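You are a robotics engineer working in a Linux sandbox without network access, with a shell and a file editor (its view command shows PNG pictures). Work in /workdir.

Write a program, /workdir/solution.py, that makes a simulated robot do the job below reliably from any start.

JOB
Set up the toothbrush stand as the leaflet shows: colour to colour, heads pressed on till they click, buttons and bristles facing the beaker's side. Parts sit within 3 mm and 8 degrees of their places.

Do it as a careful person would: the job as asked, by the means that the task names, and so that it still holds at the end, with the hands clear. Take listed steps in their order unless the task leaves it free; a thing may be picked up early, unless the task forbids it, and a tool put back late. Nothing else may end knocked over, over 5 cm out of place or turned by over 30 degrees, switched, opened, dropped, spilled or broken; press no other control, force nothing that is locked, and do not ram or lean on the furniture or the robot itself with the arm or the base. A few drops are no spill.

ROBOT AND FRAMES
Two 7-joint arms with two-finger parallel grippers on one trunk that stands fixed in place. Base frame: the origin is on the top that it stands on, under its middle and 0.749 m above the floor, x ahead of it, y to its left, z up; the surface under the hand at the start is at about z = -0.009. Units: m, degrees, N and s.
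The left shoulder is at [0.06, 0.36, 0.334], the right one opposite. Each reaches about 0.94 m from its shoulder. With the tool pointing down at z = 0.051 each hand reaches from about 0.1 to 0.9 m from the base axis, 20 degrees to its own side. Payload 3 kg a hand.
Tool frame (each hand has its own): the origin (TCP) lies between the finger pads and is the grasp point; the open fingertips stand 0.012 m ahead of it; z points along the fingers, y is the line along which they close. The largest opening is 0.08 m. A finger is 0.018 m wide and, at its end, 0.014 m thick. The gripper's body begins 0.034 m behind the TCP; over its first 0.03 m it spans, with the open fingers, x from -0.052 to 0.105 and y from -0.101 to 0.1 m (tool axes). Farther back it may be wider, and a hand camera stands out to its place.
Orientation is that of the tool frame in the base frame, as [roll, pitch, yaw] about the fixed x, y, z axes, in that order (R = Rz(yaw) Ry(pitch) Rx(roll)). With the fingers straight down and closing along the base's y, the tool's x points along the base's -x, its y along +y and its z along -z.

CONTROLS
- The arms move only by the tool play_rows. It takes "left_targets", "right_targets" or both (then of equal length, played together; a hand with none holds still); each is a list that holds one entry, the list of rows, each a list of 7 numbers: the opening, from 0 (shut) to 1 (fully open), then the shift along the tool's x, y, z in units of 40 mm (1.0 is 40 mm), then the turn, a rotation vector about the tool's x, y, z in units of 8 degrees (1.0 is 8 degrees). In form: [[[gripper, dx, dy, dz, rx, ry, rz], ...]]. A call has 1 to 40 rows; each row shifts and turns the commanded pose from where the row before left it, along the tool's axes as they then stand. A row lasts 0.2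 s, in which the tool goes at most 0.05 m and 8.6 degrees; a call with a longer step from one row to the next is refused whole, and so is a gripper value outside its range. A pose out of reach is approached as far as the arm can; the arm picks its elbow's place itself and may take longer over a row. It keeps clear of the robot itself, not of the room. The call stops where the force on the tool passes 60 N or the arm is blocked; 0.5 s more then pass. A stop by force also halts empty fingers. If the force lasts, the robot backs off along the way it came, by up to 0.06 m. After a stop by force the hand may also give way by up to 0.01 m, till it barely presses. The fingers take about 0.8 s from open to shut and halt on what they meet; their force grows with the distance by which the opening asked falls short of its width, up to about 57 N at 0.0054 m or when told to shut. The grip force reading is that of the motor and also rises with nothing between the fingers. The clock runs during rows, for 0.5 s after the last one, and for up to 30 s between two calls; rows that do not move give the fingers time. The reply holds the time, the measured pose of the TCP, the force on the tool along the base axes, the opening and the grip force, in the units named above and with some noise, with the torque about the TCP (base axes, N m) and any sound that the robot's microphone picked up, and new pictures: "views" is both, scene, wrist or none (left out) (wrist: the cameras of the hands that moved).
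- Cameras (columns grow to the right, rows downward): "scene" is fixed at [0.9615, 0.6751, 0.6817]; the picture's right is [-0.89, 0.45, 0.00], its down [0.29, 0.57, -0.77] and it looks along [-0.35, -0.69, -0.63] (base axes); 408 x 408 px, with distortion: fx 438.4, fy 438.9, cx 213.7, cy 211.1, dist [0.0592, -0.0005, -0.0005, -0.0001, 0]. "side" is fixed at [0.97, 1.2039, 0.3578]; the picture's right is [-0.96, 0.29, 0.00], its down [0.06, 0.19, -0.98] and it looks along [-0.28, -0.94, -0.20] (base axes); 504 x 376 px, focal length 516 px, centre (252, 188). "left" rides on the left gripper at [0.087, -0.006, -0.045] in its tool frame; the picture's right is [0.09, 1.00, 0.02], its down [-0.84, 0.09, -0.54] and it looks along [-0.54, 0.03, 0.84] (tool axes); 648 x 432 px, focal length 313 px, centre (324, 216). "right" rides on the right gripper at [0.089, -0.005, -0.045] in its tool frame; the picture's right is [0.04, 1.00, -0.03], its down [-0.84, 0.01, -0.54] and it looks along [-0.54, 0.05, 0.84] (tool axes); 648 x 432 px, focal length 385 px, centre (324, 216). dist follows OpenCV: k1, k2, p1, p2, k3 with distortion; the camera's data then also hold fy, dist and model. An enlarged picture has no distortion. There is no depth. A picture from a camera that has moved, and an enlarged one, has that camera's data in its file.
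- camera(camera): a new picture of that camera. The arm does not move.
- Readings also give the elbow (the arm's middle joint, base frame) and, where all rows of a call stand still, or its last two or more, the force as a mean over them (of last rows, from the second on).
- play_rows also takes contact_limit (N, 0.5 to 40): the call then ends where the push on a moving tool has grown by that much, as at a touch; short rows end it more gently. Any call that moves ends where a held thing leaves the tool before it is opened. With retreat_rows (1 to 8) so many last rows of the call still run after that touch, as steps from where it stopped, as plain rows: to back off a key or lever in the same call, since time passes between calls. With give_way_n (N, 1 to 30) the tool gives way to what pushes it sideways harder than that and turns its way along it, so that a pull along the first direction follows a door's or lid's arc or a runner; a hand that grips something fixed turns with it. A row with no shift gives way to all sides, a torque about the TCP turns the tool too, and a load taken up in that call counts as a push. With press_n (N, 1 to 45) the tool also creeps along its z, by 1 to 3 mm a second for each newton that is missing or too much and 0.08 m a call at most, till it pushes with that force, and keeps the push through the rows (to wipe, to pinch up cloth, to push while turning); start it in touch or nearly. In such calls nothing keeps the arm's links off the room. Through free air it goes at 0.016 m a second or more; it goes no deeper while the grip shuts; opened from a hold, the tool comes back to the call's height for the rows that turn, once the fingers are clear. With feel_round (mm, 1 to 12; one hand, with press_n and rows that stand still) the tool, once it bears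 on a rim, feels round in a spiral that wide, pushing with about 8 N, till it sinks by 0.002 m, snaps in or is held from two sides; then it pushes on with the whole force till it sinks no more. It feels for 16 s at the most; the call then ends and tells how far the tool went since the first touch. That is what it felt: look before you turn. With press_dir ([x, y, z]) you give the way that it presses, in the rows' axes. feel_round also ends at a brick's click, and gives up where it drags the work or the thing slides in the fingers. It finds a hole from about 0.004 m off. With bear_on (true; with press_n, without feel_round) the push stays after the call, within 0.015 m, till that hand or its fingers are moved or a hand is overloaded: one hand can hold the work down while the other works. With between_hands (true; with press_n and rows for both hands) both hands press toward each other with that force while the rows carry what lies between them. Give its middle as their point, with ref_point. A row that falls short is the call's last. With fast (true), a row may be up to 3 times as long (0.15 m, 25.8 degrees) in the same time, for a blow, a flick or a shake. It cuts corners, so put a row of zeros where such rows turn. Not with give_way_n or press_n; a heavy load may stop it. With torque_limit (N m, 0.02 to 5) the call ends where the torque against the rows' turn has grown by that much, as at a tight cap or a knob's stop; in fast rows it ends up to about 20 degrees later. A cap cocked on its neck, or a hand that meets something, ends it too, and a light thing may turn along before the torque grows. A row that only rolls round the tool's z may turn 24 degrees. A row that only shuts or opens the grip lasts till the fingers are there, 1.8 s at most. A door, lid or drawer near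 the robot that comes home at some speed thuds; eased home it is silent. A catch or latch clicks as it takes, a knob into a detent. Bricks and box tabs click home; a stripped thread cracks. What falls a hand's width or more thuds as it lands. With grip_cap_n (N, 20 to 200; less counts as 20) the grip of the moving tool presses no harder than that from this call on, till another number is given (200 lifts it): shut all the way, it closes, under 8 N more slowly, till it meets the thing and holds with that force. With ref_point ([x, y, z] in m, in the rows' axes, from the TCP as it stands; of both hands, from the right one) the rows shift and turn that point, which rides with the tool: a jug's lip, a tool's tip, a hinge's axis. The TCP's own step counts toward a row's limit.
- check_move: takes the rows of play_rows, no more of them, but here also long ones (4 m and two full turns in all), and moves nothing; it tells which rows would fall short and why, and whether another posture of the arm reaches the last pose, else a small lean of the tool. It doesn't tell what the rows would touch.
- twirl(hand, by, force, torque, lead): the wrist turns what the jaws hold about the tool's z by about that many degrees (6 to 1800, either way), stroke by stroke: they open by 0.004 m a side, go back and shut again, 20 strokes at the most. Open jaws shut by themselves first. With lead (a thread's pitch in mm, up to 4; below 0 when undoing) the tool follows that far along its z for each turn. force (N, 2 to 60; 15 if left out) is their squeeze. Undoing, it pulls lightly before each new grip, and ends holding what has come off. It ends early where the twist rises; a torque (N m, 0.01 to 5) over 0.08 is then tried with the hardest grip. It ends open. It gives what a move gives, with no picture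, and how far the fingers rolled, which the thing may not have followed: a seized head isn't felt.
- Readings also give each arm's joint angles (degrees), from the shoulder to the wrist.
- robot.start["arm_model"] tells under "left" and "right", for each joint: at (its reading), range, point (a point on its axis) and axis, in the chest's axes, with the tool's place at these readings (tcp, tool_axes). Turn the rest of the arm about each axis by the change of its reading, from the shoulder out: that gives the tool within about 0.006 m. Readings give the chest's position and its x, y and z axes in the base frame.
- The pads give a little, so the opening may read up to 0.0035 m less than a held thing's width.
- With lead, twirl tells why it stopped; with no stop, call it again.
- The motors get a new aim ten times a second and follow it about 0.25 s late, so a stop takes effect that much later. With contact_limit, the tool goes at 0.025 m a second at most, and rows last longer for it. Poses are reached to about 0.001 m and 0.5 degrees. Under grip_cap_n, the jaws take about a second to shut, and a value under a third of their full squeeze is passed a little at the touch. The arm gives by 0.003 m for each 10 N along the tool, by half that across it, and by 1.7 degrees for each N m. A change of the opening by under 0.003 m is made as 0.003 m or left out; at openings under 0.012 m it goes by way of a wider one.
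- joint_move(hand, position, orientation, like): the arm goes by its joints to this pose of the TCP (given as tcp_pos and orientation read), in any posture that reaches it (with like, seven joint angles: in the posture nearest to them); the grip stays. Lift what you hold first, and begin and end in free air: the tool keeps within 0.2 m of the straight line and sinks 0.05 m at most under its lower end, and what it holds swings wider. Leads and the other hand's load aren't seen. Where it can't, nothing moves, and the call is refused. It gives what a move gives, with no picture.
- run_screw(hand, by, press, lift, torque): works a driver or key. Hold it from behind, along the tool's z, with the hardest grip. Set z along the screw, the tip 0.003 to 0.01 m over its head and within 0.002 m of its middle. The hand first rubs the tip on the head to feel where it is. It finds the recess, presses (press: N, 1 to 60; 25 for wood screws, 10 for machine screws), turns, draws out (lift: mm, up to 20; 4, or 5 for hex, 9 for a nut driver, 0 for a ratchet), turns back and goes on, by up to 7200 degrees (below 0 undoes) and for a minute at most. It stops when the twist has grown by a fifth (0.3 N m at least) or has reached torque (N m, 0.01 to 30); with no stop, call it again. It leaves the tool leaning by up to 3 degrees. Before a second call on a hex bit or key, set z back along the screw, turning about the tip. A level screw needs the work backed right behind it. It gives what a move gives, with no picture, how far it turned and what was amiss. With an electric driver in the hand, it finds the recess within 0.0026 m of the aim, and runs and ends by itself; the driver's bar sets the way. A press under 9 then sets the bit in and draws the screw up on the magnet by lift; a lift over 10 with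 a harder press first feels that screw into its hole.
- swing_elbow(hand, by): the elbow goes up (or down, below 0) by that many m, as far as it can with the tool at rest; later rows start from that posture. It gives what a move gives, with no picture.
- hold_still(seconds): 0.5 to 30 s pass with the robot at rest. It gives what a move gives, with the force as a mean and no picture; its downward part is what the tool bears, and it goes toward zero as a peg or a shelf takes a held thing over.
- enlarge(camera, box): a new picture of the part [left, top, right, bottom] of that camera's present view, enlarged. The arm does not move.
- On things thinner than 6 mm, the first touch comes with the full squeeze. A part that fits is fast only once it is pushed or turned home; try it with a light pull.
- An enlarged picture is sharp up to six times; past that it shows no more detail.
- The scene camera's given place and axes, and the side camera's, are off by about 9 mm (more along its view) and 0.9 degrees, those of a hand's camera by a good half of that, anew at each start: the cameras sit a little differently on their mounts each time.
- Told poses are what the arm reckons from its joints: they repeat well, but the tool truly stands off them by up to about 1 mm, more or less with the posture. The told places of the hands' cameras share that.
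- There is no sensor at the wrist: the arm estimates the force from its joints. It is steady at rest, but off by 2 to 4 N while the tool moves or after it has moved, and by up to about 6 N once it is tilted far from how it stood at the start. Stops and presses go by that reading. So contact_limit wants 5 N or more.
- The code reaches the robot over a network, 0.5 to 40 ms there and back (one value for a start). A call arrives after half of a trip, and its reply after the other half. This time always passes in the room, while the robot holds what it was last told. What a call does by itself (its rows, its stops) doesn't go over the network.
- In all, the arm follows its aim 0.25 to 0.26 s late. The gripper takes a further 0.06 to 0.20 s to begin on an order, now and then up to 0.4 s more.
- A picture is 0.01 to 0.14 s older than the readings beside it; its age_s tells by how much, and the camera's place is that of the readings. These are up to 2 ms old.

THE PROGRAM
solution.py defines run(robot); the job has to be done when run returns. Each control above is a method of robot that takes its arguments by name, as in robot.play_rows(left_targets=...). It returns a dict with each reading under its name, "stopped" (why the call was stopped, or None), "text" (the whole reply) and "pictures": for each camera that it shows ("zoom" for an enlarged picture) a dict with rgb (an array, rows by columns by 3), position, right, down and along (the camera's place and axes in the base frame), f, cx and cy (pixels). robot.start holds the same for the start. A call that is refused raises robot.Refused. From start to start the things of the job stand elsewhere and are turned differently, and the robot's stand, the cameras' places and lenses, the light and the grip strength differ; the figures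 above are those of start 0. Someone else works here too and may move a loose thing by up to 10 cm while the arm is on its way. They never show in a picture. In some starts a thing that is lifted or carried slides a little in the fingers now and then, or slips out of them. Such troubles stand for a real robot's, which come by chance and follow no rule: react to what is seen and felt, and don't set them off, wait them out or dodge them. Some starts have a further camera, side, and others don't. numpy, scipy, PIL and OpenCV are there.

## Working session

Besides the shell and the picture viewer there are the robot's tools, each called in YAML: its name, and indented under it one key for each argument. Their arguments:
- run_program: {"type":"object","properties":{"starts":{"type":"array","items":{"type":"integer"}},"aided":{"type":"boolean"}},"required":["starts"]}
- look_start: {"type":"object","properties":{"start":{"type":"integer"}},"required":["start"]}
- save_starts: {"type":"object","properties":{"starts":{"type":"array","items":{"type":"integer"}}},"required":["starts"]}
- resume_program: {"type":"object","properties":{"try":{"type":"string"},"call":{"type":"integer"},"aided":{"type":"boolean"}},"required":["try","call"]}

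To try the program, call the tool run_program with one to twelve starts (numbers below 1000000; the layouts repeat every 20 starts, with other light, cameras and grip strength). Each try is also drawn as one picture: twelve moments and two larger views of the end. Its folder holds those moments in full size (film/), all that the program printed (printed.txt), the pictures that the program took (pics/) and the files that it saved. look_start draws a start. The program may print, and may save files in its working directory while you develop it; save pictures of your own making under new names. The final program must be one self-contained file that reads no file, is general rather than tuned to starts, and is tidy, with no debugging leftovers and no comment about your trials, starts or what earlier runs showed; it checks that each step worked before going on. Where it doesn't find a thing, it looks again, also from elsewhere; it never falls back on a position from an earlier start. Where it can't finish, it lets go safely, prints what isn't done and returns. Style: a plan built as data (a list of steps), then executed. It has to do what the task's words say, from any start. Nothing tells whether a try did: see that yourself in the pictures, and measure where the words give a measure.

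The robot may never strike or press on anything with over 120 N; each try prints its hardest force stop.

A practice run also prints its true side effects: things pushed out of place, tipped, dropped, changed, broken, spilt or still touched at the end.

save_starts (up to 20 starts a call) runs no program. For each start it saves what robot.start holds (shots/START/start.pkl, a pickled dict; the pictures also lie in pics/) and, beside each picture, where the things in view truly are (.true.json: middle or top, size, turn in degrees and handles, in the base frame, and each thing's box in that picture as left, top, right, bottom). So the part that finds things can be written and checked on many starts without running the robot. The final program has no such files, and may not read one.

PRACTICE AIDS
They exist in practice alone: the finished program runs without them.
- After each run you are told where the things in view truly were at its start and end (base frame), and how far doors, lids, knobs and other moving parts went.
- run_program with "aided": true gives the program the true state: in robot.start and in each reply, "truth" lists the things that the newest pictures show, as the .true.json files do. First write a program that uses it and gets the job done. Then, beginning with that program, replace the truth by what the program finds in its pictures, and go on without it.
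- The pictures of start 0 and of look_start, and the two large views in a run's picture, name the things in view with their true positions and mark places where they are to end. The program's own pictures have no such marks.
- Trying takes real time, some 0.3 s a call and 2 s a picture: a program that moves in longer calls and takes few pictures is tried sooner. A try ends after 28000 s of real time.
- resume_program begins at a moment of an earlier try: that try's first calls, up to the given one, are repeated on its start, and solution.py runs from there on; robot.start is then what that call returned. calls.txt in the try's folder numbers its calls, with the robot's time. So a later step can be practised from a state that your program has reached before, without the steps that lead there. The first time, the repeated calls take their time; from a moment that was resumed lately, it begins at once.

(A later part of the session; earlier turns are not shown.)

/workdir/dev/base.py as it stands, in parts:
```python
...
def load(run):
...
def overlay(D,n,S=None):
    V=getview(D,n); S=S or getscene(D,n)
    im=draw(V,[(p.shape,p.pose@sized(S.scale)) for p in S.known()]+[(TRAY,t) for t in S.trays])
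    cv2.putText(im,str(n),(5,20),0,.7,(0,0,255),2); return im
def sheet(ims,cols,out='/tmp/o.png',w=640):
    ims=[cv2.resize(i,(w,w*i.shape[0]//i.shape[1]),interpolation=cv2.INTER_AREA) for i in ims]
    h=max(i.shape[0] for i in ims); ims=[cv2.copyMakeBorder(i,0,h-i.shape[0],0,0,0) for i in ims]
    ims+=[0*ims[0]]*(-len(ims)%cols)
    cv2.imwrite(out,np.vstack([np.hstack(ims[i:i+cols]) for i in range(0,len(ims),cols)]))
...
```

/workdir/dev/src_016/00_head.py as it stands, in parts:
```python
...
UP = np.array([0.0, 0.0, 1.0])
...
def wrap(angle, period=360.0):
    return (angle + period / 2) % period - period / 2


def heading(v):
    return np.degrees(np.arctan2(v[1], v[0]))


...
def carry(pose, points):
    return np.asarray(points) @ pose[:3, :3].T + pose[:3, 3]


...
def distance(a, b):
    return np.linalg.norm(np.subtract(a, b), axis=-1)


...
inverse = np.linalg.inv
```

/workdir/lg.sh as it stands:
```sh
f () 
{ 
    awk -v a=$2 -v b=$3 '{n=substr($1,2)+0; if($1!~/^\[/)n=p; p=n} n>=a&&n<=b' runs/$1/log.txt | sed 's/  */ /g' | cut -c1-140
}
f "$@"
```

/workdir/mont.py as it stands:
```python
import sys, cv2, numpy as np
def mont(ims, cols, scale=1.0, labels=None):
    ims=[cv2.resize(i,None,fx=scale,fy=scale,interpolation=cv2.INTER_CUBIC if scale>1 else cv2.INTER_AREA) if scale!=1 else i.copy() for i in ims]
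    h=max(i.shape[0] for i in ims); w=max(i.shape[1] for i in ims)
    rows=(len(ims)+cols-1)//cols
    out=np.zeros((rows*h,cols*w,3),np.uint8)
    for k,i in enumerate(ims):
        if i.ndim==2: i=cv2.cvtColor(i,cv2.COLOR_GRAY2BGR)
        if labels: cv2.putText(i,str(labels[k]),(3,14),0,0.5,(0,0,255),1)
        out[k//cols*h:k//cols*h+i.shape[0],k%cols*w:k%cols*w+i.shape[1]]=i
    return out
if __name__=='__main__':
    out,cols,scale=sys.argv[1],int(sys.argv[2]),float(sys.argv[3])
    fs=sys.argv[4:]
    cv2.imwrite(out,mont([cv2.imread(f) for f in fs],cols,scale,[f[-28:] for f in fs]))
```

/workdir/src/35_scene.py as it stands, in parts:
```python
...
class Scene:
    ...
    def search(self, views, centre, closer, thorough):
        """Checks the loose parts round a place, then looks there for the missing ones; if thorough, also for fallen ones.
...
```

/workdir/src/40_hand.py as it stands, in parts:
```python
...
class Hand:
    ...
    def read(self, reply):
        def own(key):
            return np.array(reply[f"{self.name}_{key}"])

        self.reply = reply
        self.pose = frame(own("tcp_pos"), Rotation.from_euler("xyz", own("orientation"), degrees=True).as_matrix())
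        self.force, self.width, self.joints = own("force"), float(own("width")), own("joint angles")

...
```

View /tmp/o.png

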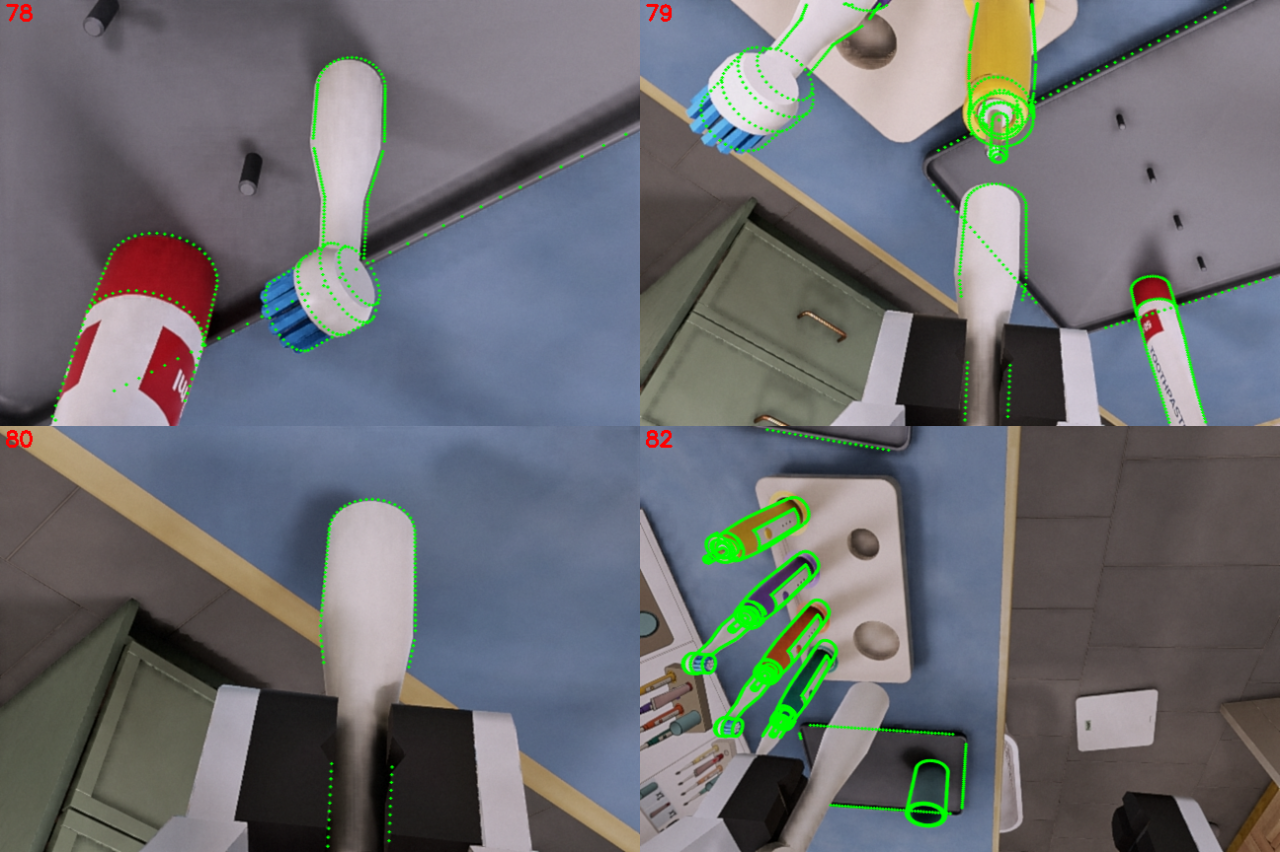

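```bash
cd /workdir; grep -n "1.4 \* MM\|56.4" dev/src_014/*.py dev/src_016/*.py | cut -c1-200; python3 - <<'E'
import glob,re
for f in sorted(glob.glob('runs/00[5-9]_*/log.txt')+glob.glob('runs/01[0-6]_*/log.txt')+glob.glob('runs/026_*/log.txt')):
    L=open(f).read().split('\n'); last=None
    for i,l in enumerate(L):
        m=re.search(r'\] pick (\w+).*turn (-?\d+)',l)
        if m: last=m
        g=re.search(r'\] in hand [\d.]+ \[\s*(\S+)\s+(\S+)\s+(\S+?)\s*\] \[\s*(\S+)\s+(\S+)\s+(\S+?)\s*\]',l)
        if g and last and last[1]=='head' and (abs(float(g[3]))>1.2 or abs(float(g[5]))>2.5):
            print(f[5:17],'turn',last[2],re.sub(' +',' ',l),'|',' / '.join(re.sub(' +',' ',x)[:60] for x in L[i+2:i+6]))
E
```

```text
dev/src_014/50_plan.py:74:            z = {"handle": 147 * scale - 29.5 * MM, "ring": 4.5 * scale, "head": 56.4 * scale - 7 * MM,
dev/src_016/50_plan.py:79:        z = {"handle": 147 * scale - 29.5 * MM, "ring": 4.5 * scale, "head": 56.4 * scale - 7 * MM,
dev/src_016/60_job.py:327:            elif part.kind == "head" and (hand.held - gripped)[2, 3] > 1.4 * MM:
014_start101 turn 15 [319 p68] in hand 0.72 [-2.2 -0.5 0.7] [-0.6 4.3 -4.3] w 6.5 | [321 p68] lowered [ 0.7 0.3 11.4] [ 0.1 0. -1. ] / [323 p68] heard snap / [324 p68] pressed 33 snap [-0.3 0.4 0.4] / [326 p68] STEP fit head yellow 0 469.9 244.8
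015_start112 turn 15 [537 p148] in hand 0.63 [-0.5 0.1 1. ] [-0. 3.2 -3.4] w 7.0 | [539 p148] lowered [ 0.6 -0.6 10.2] [0. 1.2 0. ] / [540 p148] heard snap / [541 p148] pressed 20 snap [ 0.1 -0.2 -1.2] / [543 p148] STEP fit head purple 0 774.1 249.5
015_start116 turn 15 [337 p71] in hand 0.74 [-0.7 -0.2 2. ] [-1.2 1.1 -0.9] w 6.5 | [339 p71] lowered [ 0.9 -0.3 4.2] [-0.6 0.1 -1. ] / [340 p71] heard snap / [341 p71] pressed 20 snap [ 0.9 -0.2 -1.6] / [343 p71] STEP fit beaker None 0 532.9 232.6
026_start121 turn 15 [341 p70] in hand 0.62 [-0.5 -0.7 0.4] [-0.7 3.8 0. ] w 6.6 | [343 p70] lowered [-0.1 0.5 20.5] [-0.3 1. 2.1] / [344 p70] lowered [ 0.5 0.4 20.4] [-0.9 1.1 1.9] / [346 p71] TRUTH in hand [0.1 0.9 0.7] yaw -0 tilt 4 / [346 p71] in hand 0.91 [-0.6 0.3 -0.1] [ 0.2 -2.7 -0. ] w 6.
026_start121 turn 15 [346 p71] in hand 0.91 [-0.6 0.3 -0.1] [ 0.2 -2.7 -0. ] w 6.6 | [348 p71] lowered [-0.5 0. 11.1] [-0.5 0.3 0. ] / [350 p71] heard snap / [351 p71] pressed 33 snap [-0.3 0.1 0. ] / [353 p71] STEP fit beaker None 0 511.4 247.8
026_start122 turn -46 [438 p99] in hand 0.32 [-0.5 -0.1 -1.3] [ 0.8 -4.7 -0. ] w 7.9 | [453 p103] tray 0.16 [793.2 375.2 1.7] / [453 p103] head (teal) 0.85 0.86 [619.7 490.5 -6.3] 1.0 / [454 p104] closer 0.80 [620. 490.5 -7.1] 1.0 / [454 p104] head (yellow) 0.62 0.31 [605.2 481.7 -6.6] 1.0
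026_start123 turn 90 [460 p125] in hand 1.00 [0.3 0. 2.1] [-1.1 0.5 -0. ] w 6.8 | [471 p126] TRUTH moved brush head [0.507, 0.225, 0.031] 67.0 / [471 p126] look head (purple) 0.06 -0.03 [-3.1 2.7 1.4] [-0. /  TRUTH off by 58: brush head [0.51, 0.212, 0.087] 6.0 16 /  TRUTH off by 31: brush head [0.52, 0.237, 0.004] 163.0 84
026_start123 turn 46 [543 p140] in hand 0.59 [-1.6 -0. -2.1] [ 0.7 12.2 0.1] w 8.8 | [562 p144] tray 0.97 [523.8 153.1 0.8] / [562 p144] tray 0.15 [ 825.1 -164.5 0.8] / [562 p144] follow stand 0.98 [ 1.4 0.3 -0. ] [-0. -0. -0.2] / [562 p144] head (yellow) 0.94 0.80 [602.4 -4.4 -0.4] -0.01
026_start123 turn 180 [617 p156] in hand 0.90 [-2. -0.5 1.6] [-0.7 1.1 0. ] w 7.5 | [617 p156] SETBACK the head (yellow) has shifted in the fing / [622 p157] TRUTH in hand [ 2.8 0.2 -1. ] yaw -2 tilt 1 / [622 p157] in hand 0.94 [-1. 0.1 0.3] [ 0.3 0.4 -0. ] w 7.1 / [626 p157] STEP fit head yellow 5 847.6 927.2
026_start123 turn 180 [678 p170] in hand 0.86 [-0.5 -0.1 1.8] [-0.2 0.5 -0. ] w 6.8 | [678 p170] SETBACK the head (yellow) has shifted in the fing / [683 p171] in hand 0.91 [-2.2 -0.3 1.4] [0.3 1.5 0. ] w 6.8 / [687 p171] STEP fit head yellow 9 984.4 1014.9 / [687 p171] SETBACK there is no way to take the head (yellow)
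026_start123 turn 180 [683 p171] in hand 0.91 [-2.2 -0.3 1.4] [0.3 1.5 0. ] w 6.8 | [687 p171] SETBACK there is no way to take the head (yellow) /  TRUTH off by 226: brush head [0.589, -0.049, 0.058] 123.0 0 / [688 p171] STEP fit head yellow 10 984.4 1016.9 / [702 p175] tray 0.99 [523. 154.1 0.8]
026_start124 turn 105 [351 p70] in hand 0.99 [-2.5 0. 2.7] [-2. 2.7 -0.1] w 7.0 | [361 p72] TRUTH moved brush head [0.677, 0.413, 0.318] -2.0  / [364 p73] TRUTH moved brush head [0.57, 0.543, 0.318] 68.0 - / [367 p74] TRUTH moved brush head [0.426, 0.297, 0.318] -142. / [367 p74] tray 0.92 [478. 244.2 7.5]
026_start125 turn -135 [416 p79] in hand 0.91 [-0.9 -1. 1.9] [ 0.5 -1. 0. ] w 6.5 | [416 p79] SETBACK the head (yellow) has shifted in the finge / [420 p80] in hand 0.96 [-2.4 -0.3 0.4] [-0.3 2.2 -0. ] w 6.5 / [424 p80] STEP fit head yellow 1 645.1 492.1 / [430 p82] TRUTH moved brush head [0.704, 0.104, 0.347] -130.
026_start127 turn 45 [260 p58] in hand 0.98 [ 0.3 -0.5 2.5] [-1.8 5.2 -0.1] w 7.0 | [264 p58] STEP fit head teal 1 382.7 244.9 / [273 p59] look head (teal) 0.91 1.05 [-0.5 -0.6 0.6] [-0.1 - /  TRUTH off by 144: brush head [0.622, 0.339, 0.027] 90.0 0 / [274 p59] pick head (teal) left 1.0 [513. 243.1 44.9] lean 0
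```

```bash
cd /workdir && bash lg.sh 015_start116 330 460 | grep -v "panel\|sits" | cut -c1-170 | head -30; grep -h "lowered\|pressed" runs/016_start13[126]/log.txt | grep -B1 pressed | sed 's/  */ /g' | head -24
```

```text
[330 p70] pick head (yellow) left 0.5 [550.3 261.4 49.1] lean 0 turn 15 open 25.3
[333 p70] gripped 6.8 of 7.9 0.0 
[337 p71] TRUTH in hand [0.8 0.5 2.2] yaw -8 tilt 1
[337 p71] in hand 0.74 [-0.7 -0.2 2. ] [-1.2 1.1 -0.9] w 6.5
[337 p71] handle 0.90 [-0.1 -0.3 -0. ]
[339 p71] lowered [ 0.9 -0.3 4.2] [-0.6 0.1 -1. ]
[340 p71] heard snap
[341 p71] pressed 20 snap [ 0.9 -0.2 -1.6]
[343 p71] STEP fit beaker None 0 532.9 232.6
[354 p72] look beaker 0.95 0.91 [-1.8 0.4 0.3] [ 0. 0.1 -0. ]
[355 p72] pick beaker right 2.1 [ 570.6 -236.2 59.9] lean 12 turn -12 open 65.7
[358 p72] gripped 58.0 of 57.9 0.0 
[362 p73] in hand 0.83 [ 0.2 0.1 -0.5] [-0.2 0.3 0. ] w 58.0
[362 p73] stand 0.70 [ 1.1 -0.1 0. ]
[364 p73] lowered [0.1 0.4 7.1] [ 0.2 -3.7 0.5]
[365 p73] lowered [0. 0.3 6.8] [ 0.4 -1.4 -2.3]
[367 p74] in hand 0.83 [ 0.2 -0.3 -0.4] [ 0. -0.2 -0. ] w 58.0
[367 p74] stand 0.78 [-0. 0.1 0. ]
[369 p74] lowered [-0. 0.5 0.2] [ 0.7 -1.9 0.3]
[372 p75] look beaker 0.92 0.70 [-0.3 -0.4 -1. ] [-0. 0.1 0.2]
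[372 p75] STEP fit tube None 0 540.0 579.7
[374 p75] unwind [-75.6 -43.5 45.1 130.3 29.5 84.3 -42.9]
[379 p76] look tube 0.95 0.57 [-0.1 0.3 0.7] [-0.1 -0.1 0.1]
[380 p76] pick tube left 0.9 [517.4 386.4 106.8] lean 0 turn -0 open 53.0
[383 p76] gripped 43.7 of 43.8 0.0 
[387 p77] in hand 0.89 [-0.5 -0.2 0.1] [0.1 0.5 1.1] w 43.7
[387 p77] stand 0.97 [-0.1 0.3 -0. ]
[389 p77] lowered [ 0.3 0.7 -0.3] [-1.3 -1.2 0.6]
[392 p78] look tube 0.84 0.34 [-0. -0.2 0.7] [-0.1 -0. 1.2]
[392 p78] STEP inspect None None 0 617.5 590.2
[265 p58] lowered [ 0.5 -0.6 12.6] [-0.3 0.1 0.3]
[268 p58] pressed 33 snap [ 0. -1. 0.2]
[293 p60] lowered [-0.1 -0.2 11.7] [ 0.7 -0.8 -0.6]
[296 p60] pressed 33 snap [-0. -0.4 -0.8]
[317 p62] lowered [ 0.3 0.2 12. ] [ 1.3 -0.9 -1.3]
[320 p62] pressed 33 snap [ 0.2 0.4 -0.4]
[337 p64] lowered [ 0.8 0.2 12.3] [ 0.4 -0.7 -1.2]
[340 p64] pressed 33 snap [ 0.8 -0. -0.1]
--
[283 p61] lowered [ 0.1 -0.3 5.2] [ 0.2 1.6 -0.3]
[285 p61] pressed 20 snap [ 0.3 -0.1 -0.1]
[305 p63] lowered [ 0.7 -0.9 5.5] [-1.2 2.1 0.8]
[307 p63] pressed 20 snap [ 0.3 -1.1 -0.7]
[325 p65] lowered [ 1. -0.8 5.9] [-0.5 1.4 0.5]
[327 p65] pressed 20 snap [ 1. -0.6 0.7]
[344 p67] lowered [-0.5 0.3 2.8] [0.5 1.4 0.2]
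[346 p67] pressed 20 snap [-0.2 -0.1 -0.7]
--
[281 p64] lowered [ 0.4 -0.4 10.1] [ 0.8 -0.2 -2.8]
[284 p64] pressed 33 snap [ 0.5 -0.7 -1.1]
[303 p66] lowered [-0.2 -0.3 7.3] [-0.6 0.1 -1.6]
[306 p66] pressed 33 snap [-0. -0.3 -0.5]
[324 p68] lowered [ 0.6 -0.4 11.8] [ 1. 0.4 -2.9]
[327 p68] pressed 33 snap [ 0.9 -0.7 0.6]
```

```bash
cd /workdir && python3 - <<'E'
exec(open('/workdir/dev/base.py').read())
import collections
R=collections.defaultdict(list)
for d in sorted(glob.glob('runs/01[456]_*')+glob.glob('runs/026_*')):
    try: D=pickle.load(open(d+'/data.pkl','rb'))
    except Exception: continue
    prev=None; sc=D['scene']['scale']
    for v in D['views']:
        if v['load'] and v['load'][0]=='head' and prev and not prev['load'] and v['truth']:
            p=v['pose']@v['held']; m=carry(p,UP*35*sc)+p[:3,0]*1.5e-3
            t=min([t for t in v['truth'] if t['name']=='brush head'],key=lambda t:distance(t['centre'],m))
            if p[2,2]>.99 and abs(v['pose'][2,2])>.99:
                a=int(round(heading(inverse(v['held'])[:3,0])/15)*15)
                R[a].append('%d/%.1f/%.0f%s'%(round(wrap(t['yaw']-heading(p[:3,1]))),v['width']/sc,(m-t['centre'])[2]*1e3,'x' if abs(v['held'][0,3])>.002 else ''))
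        prev=v
for a in sorted(R): print(a,' '.join(R[a]))
E
```

```text
-180 0/6.7/-0 0/6.7/0 0/7.6/-0 0/7.3/-0 1/6.7/0 0/6.8/0 1/7.1/-0 0/7.0/-0
-165 0/6.4/1 0/6.7/1 0/6.3/-0 0/6.4/0 0/6.4/0 0/7.5/0
-150 -1/7.0/0
-135 1/7.4/-0 0/6.9/-0 1/6.6/2
-75 0/7.3/0 0/7.0/-0 1/6.6/-0 1/6.9/0
-45 0/7.0/-1
-30 1/6.7/0 -1/6.3/-0
-15 0/7.1/-1
0 0/7.1/-0x 1/6.5/1 6/6.8/-0 1/7.3/0x
15 -1/6.4/0 0/6.7/0 0/6.7/-1 0/7.0/-0 0/6.7/-0 0/6.5/1 0/6.5/0 0/6.7/0 0/7.3/-1 0/7.3/-1 1/7.3/0 0/7.2/0 0/7.2/1 0/7.0/-0 0/6.4/-0 1/6.4/-0 -8/6.2/2 0/6.9/-0 0/7.1/-0 1/6.7/0 1/6.9/0 0/6.8/1 0/6.8/1 0/6.4/0 0/6.7/-0 0/6.9/-0 0/7.0/1
30 0/6.3/1 0/6.9/0 0/6.7/-0 -1/7.0/0
45 0/7.0/0 0/6.8/0 0/6.8/-0 1/7.0/-0 0/7.1/-0 0/6.5/-0 0/6.8/2x 0/6.7/-0 0/7.1/3
60 0/6.5/0 0/6.6/-0 -1/7.0/-1
75 1/6.8/-0 1/6.9/0 0/7.1/-0
90 0/6.7/-1 0/6.8/-0 -2/7.0/1 1/6.8/2 0/7.1/-0 0/7.1/-1
105 -1/6.3/1 -1/7.5/-0 0/7.0/0 -2/6.7/3 0/7.8/-0
120 0/6.5/-0 -1/6.4/0
135 0/7.0/-1 1/6.8/-1 0/6.6/0 1/6.7/-0
150 1/6.5/0 -1/7.1/0
165 0/6.7/1 0/7.1/-1 1/6.4/0 1/7.0/-0 2/6.4/-0 0/6.4/0
180 0/6.7/-1 -1/6.8/-0 0/6.8/-0 0/6.8/1 -2/7.5/0 3/6.8/1
```

```bash
cd /workdir && grep -h -B1 "in the way" runs/026_start12[123]/log.txt | grep pick | sed 's/  */ /g' | head -20; echo; bash lg.sh 026_start122 395 900 | grep "pick\|gripped\|SETBACK\|in hand\|aside" | cut -c1-120 | head -60
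```

```text
[412 p81] pick tube left 1.4 [510.5 182.8 14.7] lean 22 turn 173 open 43.9
[438 p89] pick tube left 2.3 [510.2 182.9 13.2] lean 7 turn 174 open 44.0
[320 p74] pick head (orange) left 2.8 [512.2 242.6 6.1] lean 17 turn -174 open 22.5
[339 p76] pick head (teal) left 6.9 [463.7 253.4 6.2] lean 1 turn -47 open 13.1
[355 p77] pick head (teal) left 2.4 [471.2 310.7 7.5] lean 37 turn -179 open 19.4
[496 p111] pick head (teal) left 4.3 [497.6 230.3 7. ] lean 16 turn 8 open 17.4
[512 p112] pick head (teal) left 1.2 [472. 306.1 5.7] lean 28 turn 170 open 22.4
[564 p122] pick head (orange) left 3.4 [513.8 213.4 7. ] lean 1 turn 50 open 22.6
[574 p123] pick head (orange) left 1.5 [479.8 319. 6.6] lean 27 turn 179 open 23.2
[602 p132] pick head (orange) right 5.9 [500.3 229.9 8.1] lean 15 turn -12 open 16.6
[616 p133] pick head (orange) left 1.8 [464.1 289.2 6.1] lean 38 turn 178 open 18.2
[679 p148] pick head (orange) left 1.9 [475.4 308.8 5.1] lean 1 turn -7 open 22.5
[696 p149] pick head (orange) left 2.5 [503.2 232.8 4.4] lean 2 turn 1 open 16.8
[739 p159] pick head (purple) left 4.6 [523.1 219.4 7.4] lean 2 turn 51 open 22.8
[754 p160] pick head (purple) left 2.1 [478.9 314.9 4.2] lean 2 turn 173 open 22.8
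[813 p176] pick head (purple) right 7.2 [503.7 232.4 8. ] lean 15 turn -11 open 16.6
[850 p179] pick head (purple) left 3.3 [466.2 290.9 5.8] lean 28 turn -178 open 18.2
[479 p127] pick tube left 0.3 [567.2 95.5 99.9] lean 0 turn -90 open 17.8
[783 p185] pick tube right 8.3 [502.1 164.6 9.2] lean 7 turn 174 open 39.9

[398 p89] pick head (teal) left 4.3 [489.5 271.8 7.6] lean 15 turn 161 open 22.9
[402 p89] gripped 15.0 of 15.7 1.9 
[406 p90] TRUTH in hand [ 0.1 1.2 -0. ] yaw -11 tilt 91
[406 p90] in hand 0.95 [ 0. -0.3 0.1] [-0.5 1.2 0. ] w 15.0
[426 p97] setting aside head (teal) False
[430 p98] pick head (teal) left 3.5 [581.1 486.7 3.9] lean 15 turn -46 open 16.5
[434 p98] gripped 7.9 of 9.5 1.7 
[438 p99] TRUTH in hand [ 1. -0.7 0.2] yaw 41 tilt 1
[438 p99] in hand 0.32 [-0.5 -0.1 -1.3] [ 0.8 -4.7 -0. ] w 7.9
[469 p108] pick head (teal) left 1.5 [620.4 490.5 46.1] lean 0 turn -0 open 21.7
[472 p108] gripped 7.0 of 8.2 0.0 
[476 p109] in hand 0.82 [ 0.2 -0.3 0.4] [-0.2 -0.3 -0. ] w 7.0
[488 p110] SETBACK the head (teal) is not where it was
[492 p110] setting aside head (teal) False
[496 p111] pick head (teal) left 4.3 [497.6 230.3 7. ] lean 16 turn 8 open 17.4
[500 p111] SETBACK something is in the way of the head (teal)
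[507 p111] setting aside head (teal) True
[512 p112] pick head (teal) left 1.2 [472. 306.1 5.7] lean 28 turn 170 open 22.4
[516 p112] SETBACK something is in the way of the head (teal)
[548 p119] SETBACK there is no way to take the head (orange)
[549 p119] setting aside head (orange) True
[552 p120] SETBACK there is no room to take the head (orange)
[554 p120] setting aside head (orange) True
[558 p121] SETBACK there is no room to take the head (orange)
[560 p121] setting aside head (orange) True
[564 p122] pick head (orange) left 3.4 [513.8 213.4 7. ] lean 1 turn 50 open 22.6
[568 p122] SETBACK something is in the way of the head (orange)
[570 p122] setting aside head (orange) True
[574 p123] pick head (orange) left 1.5 [479.8 319. 6.6] lean 27 turn 179 open 23.2
[578 p123] SETBACK something is in the way of the head (orange)
[598 p131] setting aside head (orange) False
[602 p132] pick head (orange) right 5.9 [500.3 229.9 8.1] lean 15 turn -12 open 16.6
[606 p132] SETBACK something is in the way of the head (orange)
[611 p132] setting aside head (orange) True
[616 p133] pick head (orange) left 1.8 [464.1 289.2 6.1] lean 38 turn 178 open 18.2
[620 p133] SETBACK something is in the way of the head (orange)
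[644 p143] setting aside head (orange) True
[656 p146] SETBACK there is no room to take the head (orange)
[663 p146] setting aside head (orange) True
[666 p147] SETBACK there is no room to take the head (orange)
[675 p147] setting aside head (orange) True
[679 p148] pick head (orange) left 1.9 [475.4 308.8 5.1] lean 1 turn -7 open 22.5
[683 p148] SETBACK something is in the way of the head (orange)
[692 p148] setting aside head (orange) True
[696 p149] pick head (orange) left 2.5 [503.2 232.8 4.4] lean 2 turn 1 open 16.8
[700 p149] SETBACK something is in the way of the head (orange)
[729 p157] SETBACK there is no way to take the head (orange)
[730 p157] setting aside head (purple) True
[733 p158] SETBACK there is no room to take the head (purple)
[735 p158] setting aside head (purple) True
[739 p159] pick head (purple) left 4.6 [523.1 219.4 7.4] lean 2 turn 51 open 22.8
[743 p159] SETBACK something is in the way of the head (purple)
[750 p159] setting aside head (purple) True
[754 p160] pick head (purple) left 2.1 [478.9 314.9 4.2] lean 2 turn 173 open 22.8
[758 p160] SETBACK something is in the way of the head (purple)
[806 p175] SETBACK there is no way to take the head (purple)
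[809 p175] setting aside head (purple) False
[813 p176] pick head (purple) right 7.2 [503.7 232.4 8. ] lean 15 turn -11 open 16.6
[817 p176] SETBACK something is in the way of the head (purple)
[826 p176] setting aside head (purple) True
```

```bash
cd /workdir && bash lg.sh 026_start122 464 492 | cut -c1-150; bash lg.sh 026_start125 640 900 | grep -v "panel" | cut -c1-110 | head -30;  python3 - <<'E'
exec(open('/workdir/dev/base.py').read())
D=load('026_start122'); E=load('026_start125')
sheet([overlay(D,n) for n in (109,110)]+[overlay(E,n) for n in (164,165,166,167)],3,w=600)
E
```

```text
[468 p108] look head (teal) 0.88 0.56 [ 0.2 0.2 -0.3] [-0.1 -0.3 -0.2]
[469 p108] pick head (teal) left 1.5 [620.4 490.5 46.1] lean 0 turn -0 open 21.7
[472 p108] gripped 7.0 of 8.2 0.0 
[476 p109] in hand 0.82 [ 0.2 -0.3 0.4] [-0.2 -0.3 -0. ] w 7.0
[476 p109] handle 0.81 [-0.2 -1.9 0.4]
[478 p109] heard snap
[478 p109] lowered [ 0.1 -0. -0.6] [-0.5 0.5 0.1]
[485 p109] pressed 45 None [ -0. -0.3 -11.8]
[488 p110] look head (teal) 0.30 0.51 [-0.9 0.2 -0.3] [-0.8 -0. 5.3]
 TRUTH off by 11: brush head [0.539, -0.087, 0.176] 96.0 0
[488 p110] SETBACK the head (teal) is not where it was
[488 p110] STEP fit head teal 10 693.1 234.2
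[492 p110] setting aside head (teal) False
[641 p163] gripped 55.1 of 55.0 0.0 
[643 p163] SETBACK forced drop beaker [ 604.3 -137.7 231.8]
[644 p163] heard thud
[646 p163] SETBACK dropped
[647 p163] STEP fit beaker None 1 948.8 972.9
[650 p164] TRUTH moved rinsing beaker [0.622, -0.202, 0.039] -40.0 -> [0.555, -0.505, 0.024] -4.0 90
[659 p167] tray 0.97 [ 549. -207.1 7.9]
[659 p167] follow stand 0.92 [ 0.2 0.5 -0. ] [-0. -0. 0.]
[659 p167] head (yellow) 0.78 0.30 [490.8 56.6 -2.1] 1.0
[659 p167] head (yellow) 0.63 0.16 [474.1 45. 2.3] 1.0
[659 p167] head (yellow) 0.62 0.39 [459. 120.4 32.7] 0.04
[660 p168] closer 0.25 [460. 120.1 31.5] 0.06
[660 p168] head (yellow) 0.61 0.38 [460.5 -3.4 26. ] 0.01
[661 p169] closer 0.20 [460.2 -0.7 25.6] 0.01
[661 p169] head (yellow) 0.57 0.26 [503.8 -2.9 28.2] -0.01
[673 p173] tray 0.99 [ 548.9 -207.3 7.9]
[673 p173] follow stand 0.92 [ 0.1 0.1 -0. ] [-0. -0. 0.]
[673 p173] head (yellow) 0.45 0.10 [ 638.5 -178.8 -0.9] 1.0
[673 p173] head (yellow) 0.45 0.11 [ 635.6 -163. 1.6] 1.0
[673 p173] head (yellow) 0.41 0.12 [ 641. -196. -2.3] 1.0
[673 p173] head (yellow) 0.39 0.09 [ 639.3 -209.7 -1.3] 1.0
[673 p173] head (yellow) 0.39 0.08 [ 646.8 -149.5 -0.2] 1.0
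[673 p173] beaker 0.27 0.09 [ 560.6 -390.3 29.3] -0.08
[673 p173] head (yellow) 0.67 0.49 [459.9 88.9 38.4] -0.14
[674 p174] closer 0.30 [459. 85.4 42.4] -0.2
[674 p174] head (yellow) 0.63 0.43 [463.5 -11. 40.8] 0.01
[675 p175] closer 0.25 [463.5 -9.5 44.1] -0.03
[675 p175] head (yellow) 0.59 0.24 [499.4 -3.7 28.6] -0.04
[675 p175] head (yellow) 0.59 0.41 [456. 0.8 28.8] -0.06
[676 p176] closer 0.19 [455.3 0.1 29.5] -0.06
```

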